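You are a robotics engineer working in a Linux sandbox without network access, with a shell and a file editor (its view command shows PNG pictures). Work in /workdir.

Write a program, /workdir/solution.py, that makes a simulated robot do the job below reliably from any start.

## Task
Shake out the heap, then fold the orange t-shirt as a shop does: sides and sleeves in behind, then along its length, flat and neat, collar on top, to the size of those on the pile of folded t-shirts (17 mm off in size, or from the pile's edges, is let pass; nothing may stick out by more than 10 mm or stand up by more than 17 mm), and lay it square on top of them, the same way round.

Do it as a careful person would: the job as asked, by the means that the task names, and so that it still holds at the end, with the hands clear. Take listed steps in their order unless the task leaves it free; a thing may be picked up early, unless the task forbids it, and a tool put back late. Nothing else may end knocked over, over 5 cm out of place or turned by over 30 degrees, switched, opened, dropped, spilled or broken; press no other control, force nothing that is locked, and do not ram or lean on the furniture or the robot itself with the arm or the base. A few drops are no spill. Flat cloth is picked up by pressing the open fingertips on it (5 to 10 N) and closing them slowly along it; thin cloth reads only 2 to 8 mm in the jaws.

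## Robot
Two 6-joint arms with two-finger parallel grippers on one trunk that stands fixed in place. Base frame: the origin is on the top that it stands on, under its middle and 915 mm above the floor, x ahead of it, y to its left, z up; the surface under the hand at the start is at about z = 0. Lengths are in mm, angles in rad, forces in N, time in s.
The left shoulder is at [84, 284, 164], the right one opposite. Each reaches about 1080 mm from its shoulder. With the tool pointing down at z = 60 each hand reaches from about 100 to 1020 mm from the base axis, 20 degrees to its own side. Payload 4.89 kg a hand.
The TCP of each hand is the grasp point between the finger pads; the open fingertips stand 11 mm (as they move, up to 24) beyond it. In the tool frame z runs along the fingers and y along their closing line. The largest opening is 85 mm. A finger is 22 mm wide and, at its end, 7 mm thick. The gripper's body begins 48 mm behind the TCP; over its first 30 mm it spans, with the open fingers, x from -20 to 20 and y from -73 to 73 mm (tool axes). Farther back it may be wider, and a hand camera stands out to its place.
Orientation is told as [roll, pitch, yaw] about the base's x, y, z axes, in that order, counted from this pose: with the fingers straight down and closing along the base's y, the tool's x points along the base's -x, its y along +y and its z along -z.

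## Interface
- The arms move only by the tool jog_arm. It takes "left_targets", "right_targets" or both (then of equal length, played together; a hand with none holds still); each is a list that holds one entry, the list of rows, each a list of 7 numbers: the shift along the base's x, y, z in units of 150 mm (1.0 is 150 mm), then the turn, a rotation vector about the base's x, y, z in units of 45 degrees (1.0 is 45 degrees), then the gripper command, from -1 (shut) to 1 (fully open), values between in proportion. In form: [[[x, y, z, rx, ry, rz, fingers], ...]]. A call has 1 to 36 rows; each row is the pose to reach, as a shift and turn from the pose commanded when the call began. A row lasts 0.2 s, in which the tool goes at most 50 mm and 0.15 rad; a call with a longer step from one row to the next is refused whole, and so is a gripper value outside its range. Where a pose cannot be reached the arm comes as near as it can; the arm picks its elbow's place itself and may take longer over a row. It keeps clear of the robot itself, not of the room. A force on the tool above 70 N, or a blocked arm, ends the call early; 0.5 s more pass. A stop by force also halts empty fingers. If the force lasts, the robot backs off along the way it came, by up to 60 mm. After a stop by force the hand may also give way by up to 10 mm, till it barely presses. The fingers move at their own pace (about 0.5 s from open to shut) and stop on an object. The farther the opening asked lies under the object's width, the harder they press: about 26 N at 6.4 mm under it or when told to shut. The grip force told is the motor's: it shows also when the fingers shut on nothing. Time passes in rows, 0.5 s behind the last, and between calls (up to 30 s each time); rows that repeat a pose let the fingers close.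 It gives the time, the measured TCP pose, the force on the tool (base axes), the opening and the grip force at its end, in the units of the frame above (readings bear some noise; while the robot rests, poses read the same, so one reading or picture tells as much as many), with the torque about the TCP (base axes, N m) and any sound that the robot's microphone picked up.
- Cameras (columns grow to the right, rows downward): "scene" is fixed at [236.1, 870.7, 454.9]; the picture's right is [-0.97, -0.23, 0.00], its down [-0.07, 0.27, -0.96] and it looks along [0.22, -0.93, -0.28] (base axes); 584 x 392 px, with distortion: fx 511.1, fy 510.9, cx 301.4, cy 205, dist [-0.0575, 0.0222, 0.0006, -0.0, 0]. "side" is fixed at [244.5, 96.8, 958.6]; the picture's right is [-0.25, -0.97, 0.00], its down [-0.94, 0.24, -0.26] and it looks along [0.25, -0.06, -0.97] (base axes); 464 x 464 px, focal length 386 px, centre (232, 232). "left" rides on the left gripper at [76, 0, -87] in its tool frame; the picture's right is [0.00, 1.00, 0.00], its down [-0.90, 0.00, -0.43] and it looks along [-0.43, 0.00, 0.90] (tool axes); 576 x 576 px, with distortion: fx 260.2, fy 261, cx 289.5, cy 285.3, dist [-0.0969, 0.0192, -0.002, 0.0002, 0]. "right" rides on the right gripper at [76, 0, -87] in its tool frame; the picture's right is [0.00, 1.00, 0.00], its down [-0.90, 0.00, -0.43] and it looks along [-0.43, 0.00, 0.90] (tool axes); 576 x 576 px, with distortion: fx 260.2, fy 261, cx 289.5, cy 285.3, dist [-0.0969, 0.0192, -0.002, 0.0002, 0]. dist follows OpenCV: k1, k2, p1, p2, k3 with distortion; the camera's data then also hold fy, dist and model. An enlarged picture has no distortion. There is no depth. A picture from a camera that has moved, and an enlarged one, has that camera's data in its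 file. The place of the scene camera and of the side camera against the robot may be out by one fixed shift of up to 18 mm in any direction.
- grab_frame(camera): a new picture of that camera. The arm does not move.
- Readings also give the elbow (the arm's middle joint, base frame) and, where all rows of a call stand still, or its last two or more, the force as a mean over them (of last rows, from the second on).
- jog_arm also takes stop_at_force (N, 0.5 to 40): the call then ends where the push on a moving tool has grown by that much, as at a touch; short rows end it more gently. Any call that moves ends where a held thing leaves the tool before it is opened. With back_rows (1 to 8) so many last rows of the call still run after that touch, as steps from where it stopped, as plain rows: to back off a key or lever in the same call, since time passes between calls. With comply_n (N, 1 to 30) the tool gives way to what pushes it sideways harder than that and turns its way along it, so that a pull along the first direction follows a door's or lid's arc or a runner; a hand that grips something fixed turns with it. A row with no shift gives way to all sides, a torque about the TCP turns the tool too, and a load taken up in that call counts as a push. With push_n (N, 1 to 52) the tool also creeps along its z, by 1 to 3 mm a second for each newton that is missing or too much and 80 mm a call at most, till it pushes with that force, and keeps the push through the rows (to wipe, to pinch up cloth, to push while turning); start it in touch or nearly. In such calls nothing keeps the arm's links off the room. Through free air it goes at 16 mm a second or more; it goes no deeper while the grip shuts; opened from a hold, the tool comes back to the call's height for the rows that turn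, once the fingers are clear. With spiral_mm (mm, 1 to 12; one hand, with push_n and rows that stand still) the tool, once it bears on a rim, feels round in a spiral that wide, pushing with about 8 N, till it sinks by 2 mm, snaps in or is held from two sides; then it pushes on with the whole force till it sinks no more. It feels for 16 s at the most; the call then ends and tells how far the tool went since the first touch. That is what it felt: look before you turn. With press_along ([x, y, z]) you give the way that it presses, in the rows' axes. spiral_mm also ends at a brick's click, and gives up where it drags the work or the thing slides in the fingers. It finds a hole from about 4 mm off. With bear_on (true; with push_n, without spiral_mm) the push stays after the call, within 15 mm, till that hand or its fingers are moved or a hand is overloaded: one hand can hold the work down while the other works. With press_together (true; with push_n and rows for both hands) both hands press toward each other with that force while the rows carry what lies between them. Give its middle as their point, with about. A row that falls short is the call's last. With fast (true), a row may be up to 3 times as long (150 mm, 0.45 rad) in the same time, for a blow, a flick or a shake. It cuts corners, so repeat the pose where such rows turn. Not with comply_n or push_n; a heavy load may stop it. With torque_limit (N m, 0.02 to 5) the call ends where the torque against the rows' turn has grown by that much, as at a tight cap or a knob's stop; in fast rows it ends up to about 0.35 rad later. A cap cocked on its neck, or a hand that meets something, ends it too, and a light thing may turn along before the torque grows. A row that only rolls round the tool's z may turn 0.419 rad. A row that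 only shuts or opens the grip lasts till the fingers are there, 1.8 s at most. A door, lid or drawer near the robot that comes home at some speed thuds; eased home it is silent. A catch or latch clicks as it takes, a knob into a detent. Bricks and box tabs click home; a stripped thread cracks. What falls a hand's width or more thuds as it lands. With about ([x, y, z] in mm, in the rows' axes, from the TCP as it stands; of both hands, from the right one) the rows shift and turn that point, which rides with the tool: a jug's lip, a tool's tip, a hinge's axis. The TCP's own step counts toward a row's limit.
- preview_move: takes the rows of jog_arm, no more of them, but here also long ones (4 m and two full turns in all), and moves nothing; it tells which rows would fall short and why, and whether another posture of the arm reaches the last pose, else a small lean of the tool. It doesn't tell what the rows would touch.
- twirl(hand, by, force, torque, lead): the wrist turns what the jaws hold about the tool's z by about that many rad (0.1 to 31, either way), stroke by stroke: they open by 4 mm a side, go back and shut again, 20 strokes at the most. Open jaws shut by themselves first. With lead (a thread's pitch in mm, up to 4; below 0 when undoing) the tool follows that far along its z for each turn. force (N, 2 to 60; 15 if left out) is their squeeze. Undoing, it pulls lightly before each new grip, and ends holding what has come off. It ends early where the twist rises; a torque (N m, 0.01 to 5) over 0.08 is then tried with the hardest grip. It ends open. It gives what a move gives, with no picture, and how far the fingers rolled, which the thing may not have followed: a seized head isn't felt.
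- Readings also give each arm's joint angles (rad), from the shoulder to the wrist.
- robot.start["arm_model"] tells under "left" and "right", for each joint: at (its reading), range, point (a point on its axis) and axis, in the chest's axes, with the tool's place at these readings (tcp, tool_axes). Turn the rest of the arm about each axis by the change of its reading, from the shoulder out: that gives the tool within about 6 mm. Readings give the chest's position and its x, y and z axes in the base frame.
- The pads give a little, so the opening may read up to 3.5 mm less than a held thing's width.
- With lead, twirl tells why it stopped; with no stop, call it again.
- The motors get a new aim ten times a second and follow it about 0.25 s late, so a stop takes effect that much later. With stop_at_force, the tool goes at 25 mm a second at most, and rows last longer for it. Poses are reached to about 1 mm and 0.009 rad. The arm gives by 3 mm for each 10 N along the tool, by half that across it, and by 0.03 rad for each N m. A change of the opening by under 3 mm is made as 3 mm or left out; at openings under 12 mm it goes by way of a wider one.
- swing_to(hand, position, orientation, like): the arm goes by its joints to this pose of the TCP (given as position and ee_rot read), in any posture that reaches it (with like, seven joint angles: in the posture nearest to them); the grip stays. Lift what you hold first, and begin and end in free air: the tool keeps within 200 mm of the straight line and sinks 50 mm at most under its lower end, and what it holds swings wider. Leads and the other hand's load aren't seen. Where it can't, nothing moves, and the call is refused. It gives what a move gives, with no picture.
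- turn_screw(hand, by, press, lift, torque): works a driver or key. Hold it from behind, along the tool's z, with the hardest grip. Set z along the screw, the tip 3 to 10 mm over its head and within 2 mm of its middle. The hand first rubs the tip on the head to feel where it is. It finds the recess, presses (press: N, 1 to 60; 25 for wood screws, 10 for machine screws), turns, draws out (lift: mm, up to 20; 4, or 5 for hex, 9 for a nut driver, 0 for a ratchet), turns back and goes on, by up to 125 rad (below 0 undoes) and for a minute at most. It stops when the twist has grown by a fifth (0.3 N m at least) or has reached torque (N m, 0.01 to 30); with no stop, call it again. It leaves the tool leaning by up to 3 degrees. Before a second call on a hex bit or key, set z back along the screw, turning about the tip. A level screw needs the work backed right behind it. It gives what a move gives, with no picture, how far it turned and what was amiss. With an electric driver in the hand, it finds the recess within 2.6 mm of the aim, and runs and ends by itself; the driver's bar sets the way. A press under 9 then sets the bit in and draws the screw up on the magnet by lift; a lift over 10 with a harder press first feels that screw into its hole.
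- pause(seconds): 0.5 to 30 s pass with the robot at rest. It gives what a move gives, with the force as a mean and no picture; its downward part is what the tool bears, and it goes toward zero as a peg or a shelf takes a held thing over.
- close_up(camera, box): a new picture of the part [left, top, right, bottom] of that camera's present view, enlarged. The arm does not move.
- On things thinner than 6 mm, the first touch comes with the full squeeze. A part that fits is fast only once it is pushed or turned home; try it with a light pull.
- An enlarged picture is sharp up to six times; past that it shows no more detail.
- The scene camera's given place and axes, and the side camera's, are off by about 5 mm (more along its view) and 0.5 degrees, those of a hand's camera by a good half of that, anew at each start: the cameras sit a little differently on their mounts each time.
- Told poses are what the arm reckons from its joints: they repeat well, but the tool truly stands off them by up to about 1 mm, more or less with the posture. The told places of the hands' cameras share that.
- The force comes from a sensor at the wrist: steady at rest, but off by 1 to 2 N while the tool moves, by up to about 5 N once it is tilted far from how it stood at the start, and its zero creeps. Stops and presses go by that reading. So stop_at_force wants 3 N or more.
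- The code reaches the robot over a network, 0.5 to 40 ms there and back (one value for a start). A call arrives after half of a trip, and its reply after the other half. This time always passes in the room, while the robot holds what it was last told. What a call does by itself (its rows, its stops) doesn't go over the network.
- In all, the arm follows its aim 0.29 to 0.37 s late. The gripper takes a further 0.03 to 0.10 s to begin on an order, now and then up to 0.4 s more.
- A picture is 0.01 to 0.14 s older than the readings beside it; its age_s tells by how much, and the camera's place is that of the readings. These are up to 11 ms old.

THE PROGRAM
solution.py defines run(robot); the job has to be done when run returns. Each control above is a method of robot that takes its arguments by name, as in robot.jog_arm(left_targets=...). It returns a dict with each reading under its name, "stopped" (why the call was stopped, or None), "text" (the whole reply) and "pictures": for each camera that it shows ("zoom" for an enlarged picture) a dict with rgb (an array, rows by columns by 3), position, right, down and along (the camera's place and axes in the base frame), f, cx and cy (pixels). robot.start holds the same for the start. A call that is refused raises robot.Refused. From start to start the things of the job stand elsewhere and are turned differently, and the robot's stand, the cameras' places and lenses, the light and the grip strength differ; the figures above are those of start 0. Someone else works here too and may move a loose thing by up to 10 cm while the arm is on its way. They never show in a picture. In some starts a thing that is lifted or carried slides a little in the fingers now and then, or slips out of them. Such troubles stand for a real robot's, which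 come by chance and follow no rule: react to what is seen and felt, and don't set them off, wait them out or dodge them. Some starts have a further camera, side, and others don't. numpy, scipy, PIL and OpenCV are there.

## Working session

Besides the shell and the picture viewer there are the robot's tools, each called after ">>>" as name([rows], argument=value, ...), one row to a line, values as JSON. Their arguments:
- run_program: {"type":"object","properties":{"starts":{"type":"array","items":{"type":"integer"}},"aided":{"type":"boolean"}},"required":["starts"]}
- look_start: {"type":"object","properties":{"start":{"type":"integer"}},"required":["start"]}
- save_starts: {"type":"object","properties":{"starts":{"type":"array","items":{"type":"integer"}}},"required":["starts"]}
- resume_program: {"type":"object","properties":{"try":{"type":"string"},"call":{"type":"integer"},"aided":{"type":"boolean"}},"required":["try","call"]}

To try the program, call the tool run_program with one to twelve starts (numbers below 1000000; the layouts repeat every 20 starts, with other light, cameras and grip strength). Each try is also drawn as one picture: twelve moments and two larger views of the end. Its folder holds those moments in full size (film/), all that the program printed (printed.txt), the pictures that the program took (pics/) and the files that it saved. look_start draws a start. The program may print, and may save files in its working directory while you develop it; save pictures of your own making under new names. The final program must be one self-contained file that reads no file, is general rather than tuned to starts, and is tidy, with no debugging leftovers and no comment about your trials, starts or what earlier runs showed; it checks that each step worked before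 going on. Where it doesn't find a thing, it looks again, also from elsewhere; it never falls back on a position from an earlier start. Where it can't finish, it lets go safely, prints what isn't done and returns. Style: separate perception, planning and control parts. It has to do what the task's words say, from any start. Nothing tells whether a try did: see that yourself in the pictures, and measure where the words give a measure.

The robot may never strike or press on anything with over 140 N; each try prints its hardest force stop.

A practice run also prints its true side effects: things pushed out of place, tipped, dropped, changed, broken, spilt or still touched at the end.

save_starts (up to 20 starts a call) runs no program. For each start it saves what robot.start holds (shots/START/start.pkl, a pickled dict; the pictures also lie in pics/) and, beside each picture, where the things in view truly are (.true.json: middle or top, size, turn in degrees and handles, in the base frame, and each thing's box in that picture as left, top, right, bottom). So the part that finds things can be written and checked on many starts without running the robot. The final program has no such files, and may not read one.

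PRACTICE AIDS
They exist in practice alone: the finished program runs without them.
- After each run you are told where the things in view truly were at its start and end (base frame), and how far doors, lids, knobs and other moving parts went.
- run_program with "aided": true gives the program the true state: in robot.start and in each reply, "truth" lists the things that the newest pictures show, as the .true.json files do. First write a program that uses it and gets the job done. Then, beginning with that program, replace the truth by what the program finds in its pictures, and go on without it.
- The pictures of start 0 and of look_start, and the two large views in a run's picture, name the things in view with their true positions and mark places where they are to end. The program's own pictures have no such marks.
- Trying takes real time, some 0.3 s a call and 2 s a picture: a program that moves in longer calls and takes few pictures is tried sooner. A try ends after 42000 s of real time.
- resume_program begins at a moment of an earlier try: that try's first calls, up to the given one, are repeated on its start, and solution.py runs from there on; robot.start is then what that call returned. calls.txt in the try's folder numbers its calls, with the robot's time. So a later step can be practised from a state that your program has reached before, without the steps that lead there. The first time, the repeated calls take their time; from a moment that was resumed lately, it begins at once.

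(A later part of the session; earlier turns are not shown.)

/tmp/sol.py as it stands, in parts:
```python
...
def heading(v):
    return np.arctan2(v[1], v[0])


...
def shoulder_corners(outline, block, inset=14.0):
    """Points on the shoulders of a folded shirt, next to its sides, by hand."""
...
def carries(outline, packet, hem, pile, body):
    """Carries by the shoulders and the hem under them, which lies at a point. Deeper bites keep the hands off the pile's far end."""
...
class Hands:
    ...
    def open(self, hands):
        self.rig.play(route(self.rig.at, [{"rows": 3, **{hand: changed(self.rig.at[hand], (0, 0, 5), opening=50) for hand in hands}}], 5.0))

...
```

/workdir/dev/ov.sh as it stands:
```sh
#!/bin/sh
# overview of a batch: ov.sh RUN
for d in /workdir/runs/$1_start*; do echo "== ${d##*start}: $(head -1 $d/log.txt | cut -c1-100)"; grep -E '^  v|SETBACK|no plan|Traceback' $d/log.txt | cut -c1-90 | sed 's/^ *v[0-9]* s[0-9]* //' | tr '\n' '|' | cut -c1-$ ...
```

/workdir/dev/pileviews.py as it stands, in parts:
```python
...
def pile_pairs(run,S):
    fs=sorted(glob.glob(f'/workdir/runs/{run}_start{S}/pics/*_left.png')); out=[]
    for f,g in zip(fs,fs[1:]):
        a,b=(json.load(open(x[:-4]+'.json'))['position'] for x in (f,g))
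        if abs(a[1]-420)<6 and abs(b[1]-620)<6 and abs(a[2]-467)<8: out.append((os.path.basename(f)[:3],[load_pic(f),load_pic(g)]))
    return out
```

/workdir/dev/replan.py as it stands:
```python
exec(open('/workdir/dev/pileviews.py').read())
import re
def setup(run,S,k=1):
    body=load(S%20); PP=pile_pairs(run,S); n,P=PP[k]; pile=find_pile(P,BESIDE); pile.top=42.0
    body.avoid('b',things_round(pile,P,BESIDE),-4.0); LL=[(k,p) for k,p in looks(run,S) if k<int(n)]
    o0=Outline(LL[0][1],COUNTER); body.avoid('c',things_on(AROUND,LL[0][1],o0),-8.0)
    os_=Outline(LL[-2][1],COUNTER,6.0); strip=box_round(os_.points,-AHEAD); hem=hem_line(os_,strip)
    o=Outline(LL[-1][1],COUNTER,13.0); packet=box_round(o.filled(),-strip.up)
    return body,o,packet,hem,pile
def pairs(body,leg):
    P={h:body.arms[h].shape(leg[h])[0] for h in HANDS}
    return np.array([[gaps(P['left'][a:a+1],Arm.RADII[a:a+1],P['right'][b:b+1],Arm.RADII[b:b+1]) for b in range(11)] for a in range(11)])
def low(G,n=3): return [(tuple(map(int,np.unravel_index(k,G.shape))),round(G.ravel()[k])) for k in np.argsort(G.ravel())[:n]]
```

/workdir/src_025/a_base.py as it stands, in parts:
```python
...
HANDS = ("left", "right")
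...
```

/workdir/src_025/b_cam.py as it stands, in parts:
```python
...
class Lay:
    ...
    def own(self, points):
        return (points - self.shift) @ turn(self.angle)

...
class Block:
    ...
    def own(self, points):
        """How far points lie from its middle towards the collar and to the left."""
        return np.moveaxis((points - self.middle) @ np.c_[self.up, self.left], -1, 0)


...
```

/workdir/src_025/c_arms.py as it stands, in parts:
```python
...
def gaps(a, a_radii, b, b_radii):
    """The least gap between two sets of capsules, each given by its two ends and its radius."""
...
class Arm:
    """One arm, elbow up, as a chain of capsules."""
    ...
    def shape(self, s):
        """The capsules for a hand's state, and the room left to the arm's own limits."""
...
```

```bash
cd /workdir; sh dev/ov.sh 025 1500 | cut -c1-1500; cat dev/pileviews.py dev/states.py
```

```text
== 26: pile [267. 502.] 1.2 187 227 28.0 [([270.0, 503.0, 31.0], 1.0, 0), ([272.0, 498.0, 10.0], -1.0, 0)]
v1  Dangle|v2  h320 9 [-1  0]|    no plan|v3 m330 b169 f0 Dangle|v4  h320 -5 [-1  0]|v5 m696 b197 f0 h389 -53 [0 1]|v6 m786 b61 f1 h416 -87 [1 0]|v7 m678 b44 f0 Stretch|v8 m660 b66 f0 h320 -0 [-1  0]|v9 m648 b150 f0 h416 2 [1 0]|v10 m1020 b18 f0 Stretch|v11 m864 b52 f0 h320 -0 [-1  0]|v12 m864 b117 f0 h416 -1 [1 0]|v13 m1236 b8 f0 side 1 88 Fold|v14  side -1 90 Fold|v15 strip 187 x 436 r5 Fold|v16 packet 192 x 218 r2 d8|    no plan|SETBACK the arms cannot reach the shirt|v17  Dangle|v18  Dangle|v19  h320 -8 [-1  0]|v20 m804 b133 f0 h416 1 [1 0]|v21 m1308 b6 f0 side 1 88 Fold|v22  side -1 91 Fold|v23 strip 178 x 436 r3 Fold|v24 packet 182 x 227 r3 d15|    no plan|SETBACK the arms cannot reach the shirt|v25  Dangle|v26  Dangle|v27  h320 -7 [-1  0]|v28 m756 b163 f0 h380 -49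 [0 1]|v29 m822 b27 f1 h416 -85 [1 0]|v30 m1074 b10 f0 Stretch|v31 m810 b52 f0 h320 -0 [-1  0]|v32 m900 b156 f0 h416 -2 [1 0]|v33 m1248 b8 f0 side 1 88 Fold|v34  side -1 88 Fold|v35 strip 180 x 437 r6 Fold|v36 packet 184 x 222 r4 d11|v37 laid 182 x 218 r4 d9 o[-6,-5,-5,4] -0|Traceback (most recent call last):|

== 40: pile [302. 512.] 6.1 188 227 28.0 [([299.0, 514.0, 31.0], 5.0, 0), ([303.0, 513.0, 10.0], 4.0, 0)]
v1  Dangle|v2  h320 9 [-1  0]|v3 m912 b99 f0 h416 -1 [1 0]|v4 m1272 b6 f0 side 1 88 Fold|v5  side -1 90 Fold|v6 strip 181 x 436 r5 Fold|v7 packet 183 x 226 r1 d13|v8 laid 183 x 220 r2 d5 o[-9,-2,-5,2] 0|v9 laid 182 x 221 r4 d7 o[-9,-1,-4,1] 0|

== 42: pile [268. 515.] -18.9 189 229 36.0 [([273.0, 518.0, 31.0], -19.0, 0), ([272.0, 514.0, 10.0], -21.0,
v1  Dangle|v2  Dangle|v3  h320 -5 [-1  0]|v4 m708 b183 f0 h380 -58 [0 1]|v5 m1086 b11 f1 h380 -2 [0 1]|v6 m1242 b11 f1 h416 -82 [1 0]|v7 m1104 b16 f0 Stretch|v8 m936 b37 f0 h320 -0 [-1  0]|v9 m762 b161 f0 h416 -4 [1 0]|v10 m1260 b11 f0 side 1 89 Fold|v11  side -1 88 Fold|v12 strip 185 x 444 r5 Fold|v13 packet 195 x 220 r2 d15|v14 laid 195 x 219 r3 d16 o[0,-15,-1,10] 1|v15 laid 195 x 218 r3 d18 o[0,-12,-3,12] 1|SETBACK the shirt sticks out over the pile by 12 mm|SETBACK the shirt is not in view|v16  Dangle|v17  Dangle|v18  Dangle|v19  h320 -11 [-1  0]|    no plan|v20 m870 b132 f0 Dangle|v21  h320 -7 [-1  0]|v22 m612 b171 f0 h389 -55 [0 1]|v23 m1002 b15 f0 h380 -12 [0 1]|v24 m1026 b10 f0 h380 1 [0 1]|v25 m1176 b9 f0 h389 -1 [0 1]|v26 m1110 b10 f0 h416 95 [1 0]|v27 m1308 b8 f0 side 1 89 Fold|v28  side -1 91 Fold|v29 strip 180 x 443 r4 Fold|v30 packet 185 x 216 r3 d8|    no plan|SETBACK the arms cannot reach the shirt|v31  Dangle|v32  Dangle|Traceback (most recent call last):|

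== 43: pile [286. 515.] 6.1 187 227 36.0 [([285.0, 518.0, 31.0], 6.0, 0), ([289.0, 517.0, 10.0], 4.0, 0)]
v1  Dangle|v2  h320 4 [-1  0]|v3 m690 b197 f0 h389 -57 [0 1]|v4 m1110 b19 f1 h416 -86 [1 0]|v5 m954 b17 f0 Stretch|v6 m798 b35 f0 h320 -0 [-1  0]|v7 m828 b159 f0 h416 -5 [1 0]|v8 m1464 b5 f0 side 1 88 Fold|v9  side -1 87 Fold|v10 strip 181 x 444 r4 Fold|v11 packet 180 x 219 r3 d11|v12 laid 183 x 220 r4 d11 o[-5,-7,-4,3] 0|v13 laid 182 x 223 r5 d11 o[-3,-8,-4,2] 0|

== 45: pile [303. 498.] -8.7 190 231 32.0 [([300.0, 500.0, 31.0], -10.0, 0), ([300.0, 489.0, 10.0], -11.0, 
v1  Dangle|v2  h320 7 [-1  0]|v3 m438 b171 f0 h380 -45 [0 1]|v4 m630 b98 f0 h416 98 [1 0]|v5 m918 b17 f0 Stretch|v6 m882 b32 f0 h320 -0 [-1  0]|v7 m864 b160 f0 h416 2 [1 0]|v8 m1236 b4 f0 side 1 89 Fold|v9  side -1 91 Fold|v10 strip 180 x 435 r6 Fold|v11 packet 184 x 228 r2 d11|v12 laid 191 x 223 r5 d23 o[-3,-5,10,-1] 2|v13 laid 189 x 225 r2 d19 o[-3,-5,10,-1] 3|SETBACK the shirt sticks out over the pile by 10 mm|SETBACK the shirt is not in view|v14  Dangle|    no plan|v15 m312 b217 f0 Dangle|v16  Dangle|v17  h320 9 [-1  0]|v18 m540 b179 f1 h416 126 [0 1]|v19 m858 b14 f1 h416 102 [1 0]|v20 m912 b16 f0 Stretch|v21 m834 b24 f0 h320 -0 [-1  0]|v22 m798 b98 f0 h416 -0 [1 0]|v23 m1278 b5 f0 side 1 89 Fold|v24  side -1 92 Fold|v25 strip 179 x 440 r4 Fold|v26 packet 183 x 222 r3 d13|v27 laid 182 x 211 r2 d8 o[-8,-11,-3,-3] -2|SETBACK the length is off by 20 mm|SETBACK the shirt is not in view|v28  Dangle|v29  Dangle|v30  h320 9 [-1  0]|v31 m822 b150 f1 h416 139 [0 1]|v32 m1098 b11 f1 h416 105 [1 0]|Traceback (most recent call last):|

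== 47: pile [305. 507.] 5.2 188 230 32.0 [([305.0, 506.0, 31.0], 4.0, 0), ([309.0, 504.0, 10.0], 3.0, 0)]
v1  Dangle|v2  h320 1 [-1  0]|v3 m870 b132 f0 h416 -3 [1 0]|v4 m1374 b6 f1 h416 74 [0 1]|v5 m1296 b4 f1 h416 107 [1 0]|v6 m1128 b11 f0 Stretch|v7 m828 b18 f0 h320 -0 [-1  0]|v8 m864 b25 f0 h416 -1 [1 0]|v9 m1320 b5 f0 side 1 89 Fold|v10  side -1 86 Fold|v11 strip 182 x 438 r5 Fold|v12 packet 186 x 224 r2 d16|v13 laid 188 x 231 r2 d13 o[-5,5,-2,8] 3|v14 laid 185 x 232 r1 d13 o[-5,5,-1,4] 3|

== 52: pile [303. 531.] 9.4 188 231 36.0 [([304.0, 532.0, 31.0], 8.0, 0), ([308.0, 533.0, 10.0], 7.0, 0)]
v1  Dangle|v2  h320 -2 [-1  0]|v3 m552 b193 f0 h380 -56 [0 1]|v4 m1104 b10 f1 h416 -84 [1 0]|v5 m1176 b11 f0 Stretch|v6 m936 b35 f0 h320 -0 [-1  0]|v7 m804 b151 f0 h416 -0 [1 0]|v8 m1314 b4 f0 side 1 88 Fold|v9  side -1 91 Fold|    no plan|SETBACK the arms cannot reach the shirt|    no plan|v10 m366 b80 f0 Dangle|v11  h320 4 [-1  0]|v12 m786 b92 f0 h416 72 [1 0]|v13 m654 b65 f0 Stretch|v14 m516 b81 f0 h320 -0 [-1  0]|v15 m504 b167 f0 h416 5 [1 0]|v16 m588 b48 f0 Stretch|v17 m552 b42 f0 h320 -0 [-1  0]|v18 m414 b125 f0 h416 93 [1 0]|v19 m774 b96 f0 Stretch|v20 m528 b94 f0 h320 -0 [-1  0]|v21 m570 b73 f0 h416 -82 [1 0]|v22 m942 b12 f0 Dangle|v23  h320 2 [-1  0]|v24 m486 b149 f0 h394 125 [0 1]|v25 m768 b58 f1 h380 2 [0 1]|v26 m1182 b19 f1 h416 -87 [1 0]|v27 m1134 b19 f0 Stretch|v28 m942 b37 f0 h320 -0 [-1  0]|v29 m852 b145 f0 h416 2 [1 0]|v30 m1230 b5 f0 Stretch|v31 m780 b43 f0 h320 -0 [-1  0]|v32 m930 b68 f0 h416 3 [1 0]|v33 m1308 b4 f0 side 1 88 Fold|v34  side -1 89 Fold|    no plan|SETBACK the arms cannot reach the shirt|    no plan|v35 m348 b78 f0 Dangle|Traceback (most recent call last):|

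== 54: pile [262. 520.] 9.0 187 229 40.0 [([259.0, 518.0, 31.0], 8.0, 0), ([263.0, 519.0, 10.0], 7.0, 0)]
v1  Dangle|v2  h320 -7 [-1  0]|v3 m864 b193 f1 h380 -52 [0 1]|v4 m774 b27 f0 h416 99 [1 0]|SETBACK-retry grip|v5 m1020 b21 f0 Stretch|v6 m798 b47 f0 h320 -0 [-1  0]|v7 m888 b134 f0 h416 -3 [1 0]|v8 m1266 b6 f0 side 1 88 Fold|v9  side -1 90 Fold|SETBACK-retry grip|v10 strip 183 x 436 r2 Fold|v11 packet 187 x 224 r2 d12|    no plan|SETBACK the arms cannot reach the shirt|v12  Dangle|v13  Dangle|v14  h320 8 [-1  0]|v15 m540 b174 f0 h394 40 [0 1]|v16 m756 b51 f0 h416 94 [1 0]|v17 m948 b15 f0 Stretch|v18 m678 b42 f0 h320 -0 [-1  0]|v19 m894 b140 f0 h416 2 [1 0]|v20 m1194 b11 f0 Stretch|v21 m888 b22 f0 h320 -0 [-1  0]|v22 m840 b102 f0 h416 1 [1 0]|v23 m1266 b5 f0 side 1 88 Fold|v24  side -1 91 Fold|v25 strip 182 x 437 r5 Fold|v26 packet 188 x 224 r2 d12|    no plan|SETBACK the arms cannot reach the shirt|v27  Dangle|v28  Dangle|v29  h320 -10 [-1  0]|v30 m594 b161 f1 h416 13 [0 1]|v31 m684 b14 f1 h416 108 [1 0]|v32 m948 b10 f0 Stretch|v33 m852 b38 f0 h320 -0 [-1  0]|v34 m798 b141 f0 h416 1 [1 0]|v35 m1068 b12 f0 Stretch|v36 m762 b42 f0 h320 -0 [-1  0]|Traceback (most recent call last):|

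== 57: pile [285. 528.] 11.3 188 231 36.0 [([284.0, 527.0, 31.0], 11.0, 0), ([288.0, 528.0, 10.0], 10.0, 0)
v1  Dangle|v2  h320 3 [-1  0]|v3 m708 b151 f0 h416 -9 [1 0]|v4 m1254 b8 f0 side 1 88 Fold|v5  side -1 85 Fold|v6 strip 182 x 439 r6 Fold|v7 packet 186 x 228 r2 d11|SETBACK the arms have no room for a move|v8  Dangle|v9  Dangle|v10  h320 -2 [-1  0]|v11 m642 b171 f0 h389 -56 [0 1]|v12 m912 b48 f1 h416 -90 [1 0]|v13 m726 b40 f0 Stretch|v14 m642 b55 f0 h320 -0 [-1  0]|v15 m846 b150 f0 h416 -2 [1 0]|v16 m1266 b11 f0 side 1 88 Fold|v17  side -1 91 Fold|v18 strip 171 x 440 r3 Fold|v19 packet 176 x 226 r1 d11|v20 laid 175 x 221 r2 d8 o[-9,-4,-7,-2] 1|v21 laid 176 x 223 r3 d8 o[-9,-3,-7,-2] 2|

== 81: pile [304. 582.] 23.7 188 233 40.0 [([306.0, 584.0, 31.0], 23.0, 0), ([302.0, 539.0, 10.0], 3.0, 0)]
v1  Dangle|v2  h320 1 [-1  0]|v3 m606 b187 f0 h394 122 [0 1]|v4 m990 b20 f0 h416 98 [1 0]|v5 m1200 b11 f0 Stretch|v6 m924 b40 f0 h320 -0 [-1  0]|v7 m918 b136 f0 h416 1 [1 0]|v8 m1122 b12 f0 Stretch|v9 m972 b27 f0 h320 -0 [-1  0]|v10 m876 b149 f0 h416 0 [1 0]|v11 m1296 b5 f0 side 1 89 Fold|v12  side -1 92 Fold|v13 strip 175 x 438 r4 Fold|v14 packet 183 x 220 r5 d6|v15 laid 185 x 216 r6 d8 o[-16,-5,9,-1] 4|SETBACK the length is off by 17 mm|SETBACK the shirt is not in view|v16  Dangle|v17  Dangle|v18  h320 -3 [-1  0]|v19 m564 b169 f0 h389 20 [0 1]|v20 m876 b16 f0 h416 96 [1 0]|v21 m1194 b8 f0 Stretch|v22 m780 b32 f0 h320 -0 [-1  0]|v23 m846 b133 f0 h416 2 [1 0]|v24 m1296 b6 f0 side 1 89 Fold|v25  side -1 92 Fold|SETBACK-retry grip|v26 strip 180 x 438 r4 Fold|v27 packet 183 x 224 r2 d7|v28 laid 184 x 225 r6 d11 o[-5,-5,0,-3] -2|v29 laid 183 x 226 r4 d12 o[-5,-4,1,-3] -2|

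== 88: pile [363. 617.] -4.7 184 233 24.0 [([360.0, 621.0, 26.0], -4.0, 7), ([266.0, 514.0, 10.0], -5.0, 0)
v1  Dangle|v2  h320 -5 [-1  0]|v3 m888 b131 f0 h416 0 [1 0]|v4 m1248 b6 f0 side 1 86 Fold|v5  side -1 89 Fold|v6 strip 180 x 437 r5 Fold|v7 packet 180 x 219 r2 d7|v8 laid 274 x 260 r50 d79 o[-9,52,84,0] 8|SETBACK the width is off by 90 mm|SETBACK the shirt is not in view|v9  Dangle|v10  Dangle|v11  Dangle|v12  h320 6 [-1  0]|v13 m588 b181 f1 h389 49 [0 1]|v14 m990 b18 f1 h389 0 [0 1]|v15 m918 b16 f1 h416 -83 [1 0]|v16 m1224 b5 f0 Stretch|v17 m870 b40 f0 h320 -0 [-1  0]|v18 m828 b161 f0 h416 0 [1 0]|v19 m1308 b4 f0 side 1 86 Fold|v20  side -1 88 Fold|v21 strip 170 x 441 r3 Fold|v22 packet 175 x 225 r3 d21|    no plan|SETBACK the arms cannot reach the shirt|v23  Dangle|v24  h320 0 [-1  0]|v25 m420 b181 f0 h416 -51 [1 0]|v26 m834 b19 f0 Stretch|v27 m732 b33 f0 h320 -0 [-1  0]|v28 m798 b126 f0 h416 -1 [1 0]|v29 m1218 b6 f0 Stretch|v30 m978 b12 f0 h320 -0 [-1  0]|v31 m834 b144 f0 h416 1 [1 0]|v32 m1284 b6 f0 side 1 86 Fold|v33  side -1 88 Fold|SETBACK-retry grip|v34 strip 179 x 436 r5 Fold|v35 packet 181 x 227 r1 d10|    no plan|SETBACK the arms cannot reach the shirt|Traceback (most recent call last):|Traceback (most recent call last):|

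== 99: pile [291. 525.] -24.5 189 230 32.0 [([294.0, 524.0, 31.0], -25.0, 0), ([292.0, 524.0, 10.0], -27.0,
v1  Dangle|v2  h320 3 [-1  0]|v3 m834 b140 f0 h416 -3 [1 0]|v4 m1290 b4 f1 h416 74 [0 1]|v5 m1302 b5 f1 h416 107 [1 0]|v6 m1428 b9 f0 side 1 89 Fold|v7  side -1 89 Fold|v8 strip 176 x 442 r2 Fold|SETBACK stopped in row 3 (left hand): the held thing left the tool; the commanded pose is |    no plan|v9 m456 b146 f0 Dangle|v10  h320 13 [-1  0]|v11 m570 b177 f1 h380 47 [0 1]|v12 m570 b35 f1 h380 -0 [0 1]|v13 m912 b14 f1 h416 -86 [1 0]|v14 m594 b77 f0 Stretch|v15 m330 b99 f0 h320 -0 [-1  0]|v16 m900 b131 f0 h416 6 [1 0]|v17 m1302 b6 f0 side 1 89 Fold|v18  side -1 92 Fold|v19 strip 179 x 437 r5 Fold|v20 packet 185 x 224 r2 d15|v21 laid 188 x 223 r5 d15 o[-9,2,-2,5] 2|v22 laid 188 x 224 r5 d15 o[-9,4,0,2] 2|

import sys; __name__='x'
exec(open('/workdir/dev/states.py').read())
def pile_pairs(run,S):
    fs=sorted(glob.glob(f'/workdir/runs/{run}_start{S}/pics/*_left.png')); out=[]
    for f,g in zip(fs,fs[1:]):
        a,b=(json.load(open(x[:-4]+'.json'))['position'] for x in (f,g))
        if abs(a[1]-420)<6 and abs(b[1]-620)<6 and abs(a[2]-467)<8: out.append((os.path.basename(f)[:3],[load_pic(f),load_pic(g)]))
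    return out
# replan on the looks of earlier runs: states.py run start...
import sys,glob,json,os
exec(open('/tmp/sol.py').read()); exec(open('/workdir/dev/why.py').read())
def load_pic(path):
    p = json.load(open(path[:-4] + ".json")); p["rgb"] = cv2.imread(path)[:, :, ::-1].copy(); return p
def looks(run,S):
    for f in sorted(glob.glob(f'/workdir/runs/{run}_start{S}/pics/*_left.png')):
        n=int(os.path.basename(f)[:3]); g=f.replace(f'{n:03d}_left',f'{n+1:03d}_right')
        if os.path.exists(g):
            a,b=load_pic(f),load_pic(g)
            if a['position'][2]>540 and b['position'][2]>540: yield n,[a,b]
if __name__=='__main__':
  for S in map(int,sys.argv[2:]):
    body=load(S%20); out=[]
    for n,P in looks(sys.argv[1],S):
        o=Outline(P,COUNTER)
        if o.area<88000 and o.area>45000 and n>90: continue
        lay=read_lay(o) if o.area>45000 else None
        if lay is None or lay.matched<=550: out.append('-'); continue
        p=next(body.safe(flattening_relays(o,lay)),None)
        out.append(f"m{lay.matched:.0f}:"+("NONE" if p is None else f"h{p.hang:.0f},{np.degrees(p.spin):.0f},{'x' if abs(p.drag[0])>.7 else '+y' if p.drag[1]>0 else '-y'},r{body.room(p):.0f}"))
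    print(S,*out,flush=True)
```

```bash
cd /workdir; cat src/*.py > /tmp/sol.py; cat > /tmp/r1.py <<'E'
exec(open('/workdir/dev/replan.py').read())
import time
for S,k in ((26,1),(26,2),(54,1),(54,2),(42,5),(88,5),(57,1)):
    try:
        print(S,[n for n,_ in pile_pairs('025',S)])
        body,o,packet,hem,pile=setup('025',S,k)
    except Exception as e: print('err',e); continue
    print(' packet',packet.middle.round(),np.degrees(heading(packet.up)).round(),'pile',pile.middle.round(),np.degrees(heading(pile.up)).round())
    corners=shoulder_corners(o,packet)
    for g in carries(o,packet,hem,pile,body):
        for p in g:
            t=time.time(); print('   ',[round(x.opening) for x in p.grips.values()],p.grips['left'].slants,[round(np.degrees(x.yaw)) for x in p.grips.values()],why(body,p),flush=True)
E
python3 /tmp/r1.py
```

```text
26 ['002', '216', '307', '450', '468']
 packet [479.  36.] -1.0 pile [269. 503.] 0.0
    [62, 56] (0.14, 0.22) [-91, 89] (11, 'arms (6, 7) row 19/32 [197. 577. 216.] [189. 415. 223.]')
    [62, 56] (0.14, 0.22) [-91, -91] (11, 'arms (6, 7) row 20/33 [197. 577. 216.] [189. 415. 223.]')
    [62, 56] (0.14, 0.22) [89, 89] (11, 'arms (9, 8) row 20/33 [197. 577. 216.] [189. 415. 223.]')
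    [73, 67] (0.14, 0.22) [-91, 89] (11, 'arms (6, 7) row 19/32 [197. 576. 203.] [192. 415. 210.]')
    [73, 67] (0.14, 0.22) [-91, -91] (11, 'arms (6, 7) row 20/33 [197. 576. 203.] [192. 415. 210.]')
    [73, 67] (0.14, 0.22) [89, 89] (11, 'arms (9, 8) row 20/33 [197. 576. 203.] [192. 415. 210.]')
    [85, 81] (0.14, 0.22) [-91, 89] (6, 'arms (6, 7) row 19/32 [197. 576. 190.] [192. 415. 198.]')
    [85, 81] (0.14, 0.22) [-91, -91] (6, 'arms (6, 7) row 20/33 [197. 576. 190.] [192. 415. 198.]')
    [85, 81] (0.14, 0.22) [89, 89] (6, 'arms (9, 8) row 20/33 [197. 576. 190.] [192. 415. 198.]')
26 ['002', '216', '307', '450', '468']
 packet [481.  39.] -1.0 pile [268. 503.] 0.0
    [65, 54] (0.14, 0.22) [-91, 89] (10, 'arms (6, 7) row 20/33 [191. 573. 215.] [183. 421. 223.]')
    [76, 65] (0.14, 0.22) [-91, 89] (9, 'arms (6, 7) row 20/33 [192. 572. 202.] [186. 421. 210.]')
    [85, 79] (0.14, 0.22) [-91, 89] (5, 'arms (6, 7) row 20/33 [192. 572. 191.] [186. 421. 199.]')
54 ['002', '164', '356']
 packet [487.  39.] 1.0 pile [262. 520.] 9.0
    [68, 75] (0.14, 0.22) [-89, 90] (11, 'arms (6, 7) row 21/34 [175. 578. 205.] [193. 422. 213.]')
    [68, 75] (0.14, 0.22) [-89, -89] (11, 'arms (6, 7) row 21/34 [175. 578. 205.] [193. 422. 213.]')
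    [68, 75] (0.14, 0.22) [90, 90] (11, 'arms (9, 8) row 21/34 [175. 578. 205.] [193. 422. 213.]')
    [79, 85] (0.14, 0.22) [-89, 90] (7, 'arms (6, 7) row 21/34 [175. 578. 195.] [193. 422. 203.]')
    [79, 85] (0.14, 0.22) [-89, -89] (7, 'arms (6, 7) row 21/34 [175. 578. 195.] [193. 422. 203.]')
    [79, 85] (0.14, 0.22) [90, 90] (7, 'arms (9, 8) row 21/34 [175. 578. 195.] [193. 422. 203.]')
    [85, 85] (0.14, 0.22) [-89, 90] (9, 'arms (6, 7) row 21/34 [176. 577. 189.] [193. 422. 200.]')
    [85, 85] (0.14, 0.22) [-89, -89] (9, 'arms (6, 7) row 21/34 [176. 577. 189.] [193. 422. 200.]')
    [85, 85] (0.14, 0.22) [90, 90] (9, 'arms (9, 8) row 21/34 [176. 577. 189.] [193. 422. 200.]')
54 ['002', '164', '356']
 packet [487.  29.] -2.0 pile [262. 520.] 9.0
    [72, 69] (0.14, 0.22) [-92, 87] (11, 'arms (6, 7) row 21/34 [176. 577. 207.] [193. 420. 215.]')
    [72, 69] (0.14, 0.22) [-92, -93] (11, 'arms (6, 7) row 21/34 [176. 577. 207.] [193. 420. 215.]')
    [72, 69] (0.14, 0.22) [88, 87] (11, 'arms (9, 8) row 21/34 [176. 577. 207.] [193. 420. 215.]')
    [83, 80] (0.14, 0.22) [-92, 87] (9, 'arms (6, 7) row 21/34 [177. 576. 193.] [193. 420. 204.]')
    [83, 80] (0.14, 0.22) [-92, -93] (9, 'arms (6, 7) row 21/34 [177. 576. 193.] [193. 420. 204.]')
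    [83, 80] (0.14, 0.22) [88, 87] (9, 'arms (9, 8) row 21/34 [177. 576. 193.] [193. 420. 204.]')
    [85, 85] (0.14, 0.22) [-92, 87] (8, 'arms (6, 7) row 21/34 [177. 576. 190.] [193. 420. 200.]')
    [85, 85] (0.14, 0.22) [-92, -93] (8, 'arms (6, 7) row 21/34 [177. 576. 190.] [193. 420. 200.]')
    [85, 85] (0.14, 0.22) [88, 87] (8, 'arms (9, 8) row 21/34 [177. 576. 190.] [193. 420. 200.]')
42 ['002', '186', '205', '317', '326', '505']
 packet [451.  42.] -0.0 pile [252. 516.] -19.0
    [47, 47] (0.14, 0.22) [-90, 90] (9, 'arms (6, 7) row 20/33 [203. 614. 232.] [154. 467. 230.]')
    [58, 58] (0.14, 0.22) [-90, 90] (6, 'arms (6, 7) row 20/33 [200. 613. 222.] [154. 467. 219.]')
    [72, 72] (0.14, 0.22) [-90, 90] (7, 'arms (6, 7) row 20/33 [208. 612. 203.] [159. 467. 201.]')
88 ['002', '096', '118', '127', '303', '461']
 packet [488.  32.] 1.0 pile [353. 637.] 4.0
    [75, 70] (0.14, 0.22) [-89, 91] (-5, 'right things row 31/35 [415. 550.  78.] yaw 94')
    [85, 81] (0.14, 0.22) [-89, 91] (-5, 'right things row 32/35 [405. 550.  89.] yaw 94')
    [85, 85] (0.14, 0.22) [-89, 91] (-5, 'right things row 32/35 [403. 549.  89.] yaw 94')
57 ['002', '095', '253', '271', '341']
 packet [485.  44.] -0.0 pile [286. 529.] 12.0
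    [66, 68] (0.14, 0.22) [-90, 90] (15, 'left things row 1/33 [569. 122.  20.] yaw -90')
    [77, 79] (0.14, 0.22) [-90, 90] (12, 'left things row 1/33 [563. 122.  17.] yaw -90')
    [85, 85] (0.04, 0.06) [-90, 90] (16, 'left things row 1/33 [558. 122.  14.] yaw -90')
```

```bash
cd /workdir; cat > /tmp/r2.py <<'E'
exec(open('/workdir/dev/replan.py').read())
import time
def detail(body,p):
    R=Arm.RADII + np.r_[0, 18, 14, np.zeros(7), 6]
    for ph,leg in zip(p.PHASES,p.path):
        P={};own={}
        for h in HANDS:
            P[h],r=Arm2.shape(body.arms[h],leg[h]); k=int(np.argmin(r)); own[h]=(NAMES[k],round(r[k]))
        G=np.array([[gaps(P['left'][a:a+1],R[a:a+1],P['right'][b:b+1],R[b:b+1]) for b in range(11)] for a in range(11)])-5
        print(f'   {ph:.2f}',[np.degrees(leg[h][4:6]).round().astype(int).tolist() for h in HANDS],own,low(G,3))
if __name__=='x':
  for S,k in ((26,1),(54,1),(42,5)):
    body,o,packet,hem,pile=setup('025',S,k)
    t=time.time(); p=next(iter(next(carries(o,packet,hem,pile,body)))); print(S,time.time()-t)
    detail(body,p)
E
python3 /tmp/r2.py
```

```text
26 5.777199029922485
   -3.00 [[-23, -40], [0, 0]] {'left': ('wrist2', 32), 'right': ('wrist2', 95)} [((10, 10), 130), ((10, 7), 130), ((10, 8), 135)]
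   -2.50 [[-23, -34], [0, 0]] {'left': ('wrist2', 55), 'right': ('wrist2', 95)} [((10, 10), 128), ((10, 7), 128), ((10, 8), 132)]
   -2.00 [[-6, -17], [-6, 0]] {'left': ('post', 58), 'right': ('post', 80)} [((2, 8), 76), ((1, 10), 80), ((1, 8), 89)]
   -1.50 [[-17, -6], [-11, 0]] {'left': ('wrist2', 82), 'right': ('post', 34)} [((6, 7), 39), ((6, 6), 40), ((5, 7), 43)]
   -1.00 [[-29, 0], [-17, 11]] {'left': ('wrist2', 61), 'right': ('far', 27)} [((6, 7), 54), ((6, 6), 54), ((5, 7), 61)]
   -0.60 [[-46, 0], [-29, 11]] {'left': ('wrist2', 46), 'right': ('far', 27)} [((2, 8), 49), ((1, 10), 53), ((2, 10), 56)]
   -0.30 [[-63, 11], [-34, 11]] {'left': ('wrist2', 29), 'right': ('post', 28)} [((2, 8), 35), ((1, 10), 43), ((2, 9), 44)]
   0.00 [[-69, 17], [-46, 11]] {'left': ('wrist2', 22), 'right': ('wrist2', 24)} [((1, 10), 11), ((2, 8), 24), ((2, 9), 26)]
   0.12 [[-52, 11], [-40, 11]] {'left': ('wrist2', 32), 'right': ('wrist2', 31)} [((1, 10), 21), ((6, 7), 28), ((6, 6), 29)]
   0.25 [[-40, 6], [-34, 11]] {'left': ('wrist2', 44), 'right': ('post', 37)} [((1, 10), 27), ((2, 10), 41), ((6, 7), 44)]
   0.38 [[-29, 0], [-23, 11]] {'left': ('wrist2', 59), 'right': ('post', 28)} [((1, 10), 24), ((1, 8), 33), ((2, 8), 36)]
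   0.50 [[-23, 0], [-23, 11]] {'left': ('wrist2', 65), 'right': ('post', 37)} [((1, 8), 37), ((1, 10), 39), ((2, 8), 47)]
   0.62 [[-17, 0], [-17, 6]] {'left': ('wrist2', 72), 'right': ('far', 28)} [((1, 8), 38), ((6, 7), 39), ((6, 6), 39)]
   0.75 [[-11, 0], [-11, 6]] {'left': ('things', 63), 'right': ('post', 29)} [((6, 7), 35), ((1, 8), 35), ((6, 6), 35)]
   0.88 [[-6, 0], [-11, 6]] {'left': ('things', 55), 'right': ('post', 36)} [((1, 8), 39), ((6, 7), 46), ((6, 6), 47)]
   1.00 [[-6, 0], [-11, 6]] {'left': ('things', 51), 'right': ('post', 41)} [((6, 7), 49), ((6, 6), 50), ((1, 8), 51)]
54 6.802020788192749
   -3.00 [[-33, -46], [0, 0]] {'left': ('wrist2', 29), 'right': ('wrist2', 95)} [((10, 10), 129), ((10, 7), 131), ((10, 8), 134)]
   -2.50 [[-18, -32], [0, 0]] {'left': ('wrist2', 57), 'right': ('wrist2', 95)} [((10, 10), 124), ((10, 7), 124), ((10, 8), 128)]
   -2.00 [[-4, -12], [-6, -1]] {'left': ('post', 33), 'right': ('post', 64)} [((1, 10), 65), ((2, 8), 68), ((6, 7), 73)]
   -1.50 [[-17, -3], [-12, 4]] {'left': ('wrist2', 77), 'right': ('post', 34)} [((6, 7), 44), ((6, 6), 44), ((5, 7), 47)]
   -1.00 [[-28, -5], [-14, 15]] {'left': ('wrist2', 63), 'right': ('post', 25)} [((2, 6), 59), ((2, 8), 62), ((2, 5), 67)]
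   -0.60 [[-41, -1], [-25, 13]] {'left': ('wrist2', 47), 'right': ('post', 27)} [((1, 10), 47), ((2, 8), 48), ((2, 10), 57)]
   -0.30 [[-60, 13], [-38, 17]] {'left': ('wrist2', 26), 'right': ('wrist2', 29)} [((6, 7), 40), ((2, 8), 43), ((1, 10), 43)]
   0.00 [[-73, 17], [-48, 9]] {'left': ('wrist2', 19), 'right': ('far', 23)} [((1, 10), 11), ((6, 7), 17), ((6, 6), 19)]
   0.12 [[-59, 8], [-42, 10]] {'left': ('wrist2', 29), 'right': ('far', 23)} [((1, 10), 21), ((2, 8), 34), ((6, 7), 35)]
   0.25 [[-46, -2], [-37, 11]] {'left': ('wrist2', 42), 'right': ('far', 26)} [((1, 10), 23), ((2, 8), 34), ((2, 10), 38)]
   0.38 [[-29, 1], [-25, 13]] {'left': ('wrist2', 55), 'right': ('post', 30)} [((1, 10), 23), ((1, 8), 25), ((2, 8), 33)]
   0.50 [[-23, -4], [-25, 13]] {'left': ('wrist2', 66), 'right': ('far', 37)} [((1, 8), 23), ((1, 10), 31), ((2, 8), 35)]
   0.62 [[-18, 3], [-20, 14]] {'left': ('wrist2', 67), 'right': ('post', 37)} [((1, 8), 28), ((2, 8), 42), ((1, 10), 51)]
   0.75 [[-12, 4], [-13, 9]] {'left': ('wrist2', 74), 'right': ('post', 30)} [((1, 8), 28), ((6, 7), 37), ((6, 6), 39)]
   0.88 [[-6, -1], [-13, 9]] {'left': ('wrist2', 87), 'right': ('far', 32)} [((1, 8), 25), ((2, 8), 39), ((1, 7), 49)]
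   1.00 [[-12, 4], [-14, 15]] {'left': ('wrist2', 74), 'right': ('post', 43)} [((1, 8), 49), ((2, 6), 61), ((6, 7), 62)]
42 7.42138147354126
   -3.00 [[-48, -32], [0, 0]] {'left': ('wrist2', 42), 'right': ('wrist2', 95)} [((10, 10), 117), ((10, 7), 120), ((10, 8), 122)]
   -2.50 [[-26, -21], [0, 0]] {'left': ('wrist2', 69), 'right': ('wrist2', 95)} [((7, 7), 113), ((10, 10), 115), ((10, 7), 116)]
   -2.00 [[-4, -11], [-5, 2]] {'left': ('post', 51), 'right': ('post', 79)} [((1, 10), 57), ((2, 8), 60), ((6, 7), 62)]
   -1.50 [[-7, -3], [-16, 6]] {'left': ('post', 54), 'right': ('post', 37)} [((1, 10), 33), ((2, 10), 43), ((6, 7), 46)]
   -1.00 [[-22, 8], [-25, 15]] {'left': ('wrist2', 60), 'right': ('post', 27)} [((6, 7), 25), ((6, 6), 26), ((5, 7), 30)]
   -0.60 [[-32, 11], [-36, 19]] {'left': ('wrist2', 45), 'right': ('post', 27)} [((6, 7), 31), ((6, 6), 32), ((5, 7), 35)]
   -0.30 [[-38, 13], [-41, 21]] {'left': ('wrist2', 37), 'right': ('post', 22)} [((2, 9), 24), ((6, 7), 30), ((6, 6), 31)]
   0.00 [[-43, 15], [-49, 17]] {'left': ('wrist2', 29), 'right': ('post', 17)} [((2, 9), 9), ((1, 10), 13), ((6, 7), 15)]
   0.12 [[-32, 11], [-43, 15]] {'left': ('wrist2', 42), 'right': ('post', 21)} [((1, 10), 17), ((2, 9), 17), ((6, 7), 24)]
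   0.25 [[-27, 10], [-38, 13]] {'left': ('wrist2', 50), 'right': ('far', 25)} [((1, 10), 22), ((6, 7), 24), ((6, 6), 25)]
   0.38 [[-22, 8], [-38, 13]] {'left': ('wrist2', 59), 'right': ('far', 28)} [((1, 10), 27), ((2, 9), 39), ((1, 9), 40)]
   0.50 [[-16, 6], [-32, 11]] {'left': ('roll', 62), 'right': ('far', 30)} [((1, 10), 31), ((1, 9), 40), ((6, 7), 44)]
   0.62 [[-16, 6], [-27, 10]] {'left': ('things', 63), 'right': ('far', 34)} [((6, 7), 28), ((5, 7), 29), ((6, 6), 29)]
   0.75 [[-11, 4], [-20, 13]] {'left': ('things', 44), 'right': ('post', 32)} [((1, 9), 29), ((1, 8), 36), ((6, 7), 37)]
   0.88 [[-3, 7], [-20, 13]] {'left': ('things', 33), 'right': ('post', 38)} [((1, 9), 34), ((1, 8), 39), ((6, 7), 39)]
   1.00 [[6, 16], [-20, 13]] {'left': ('near', 33), 'right': ('post', 43)} [((6, 7), 35), ((5, 7), 38), ((1, 9), 43)]
```

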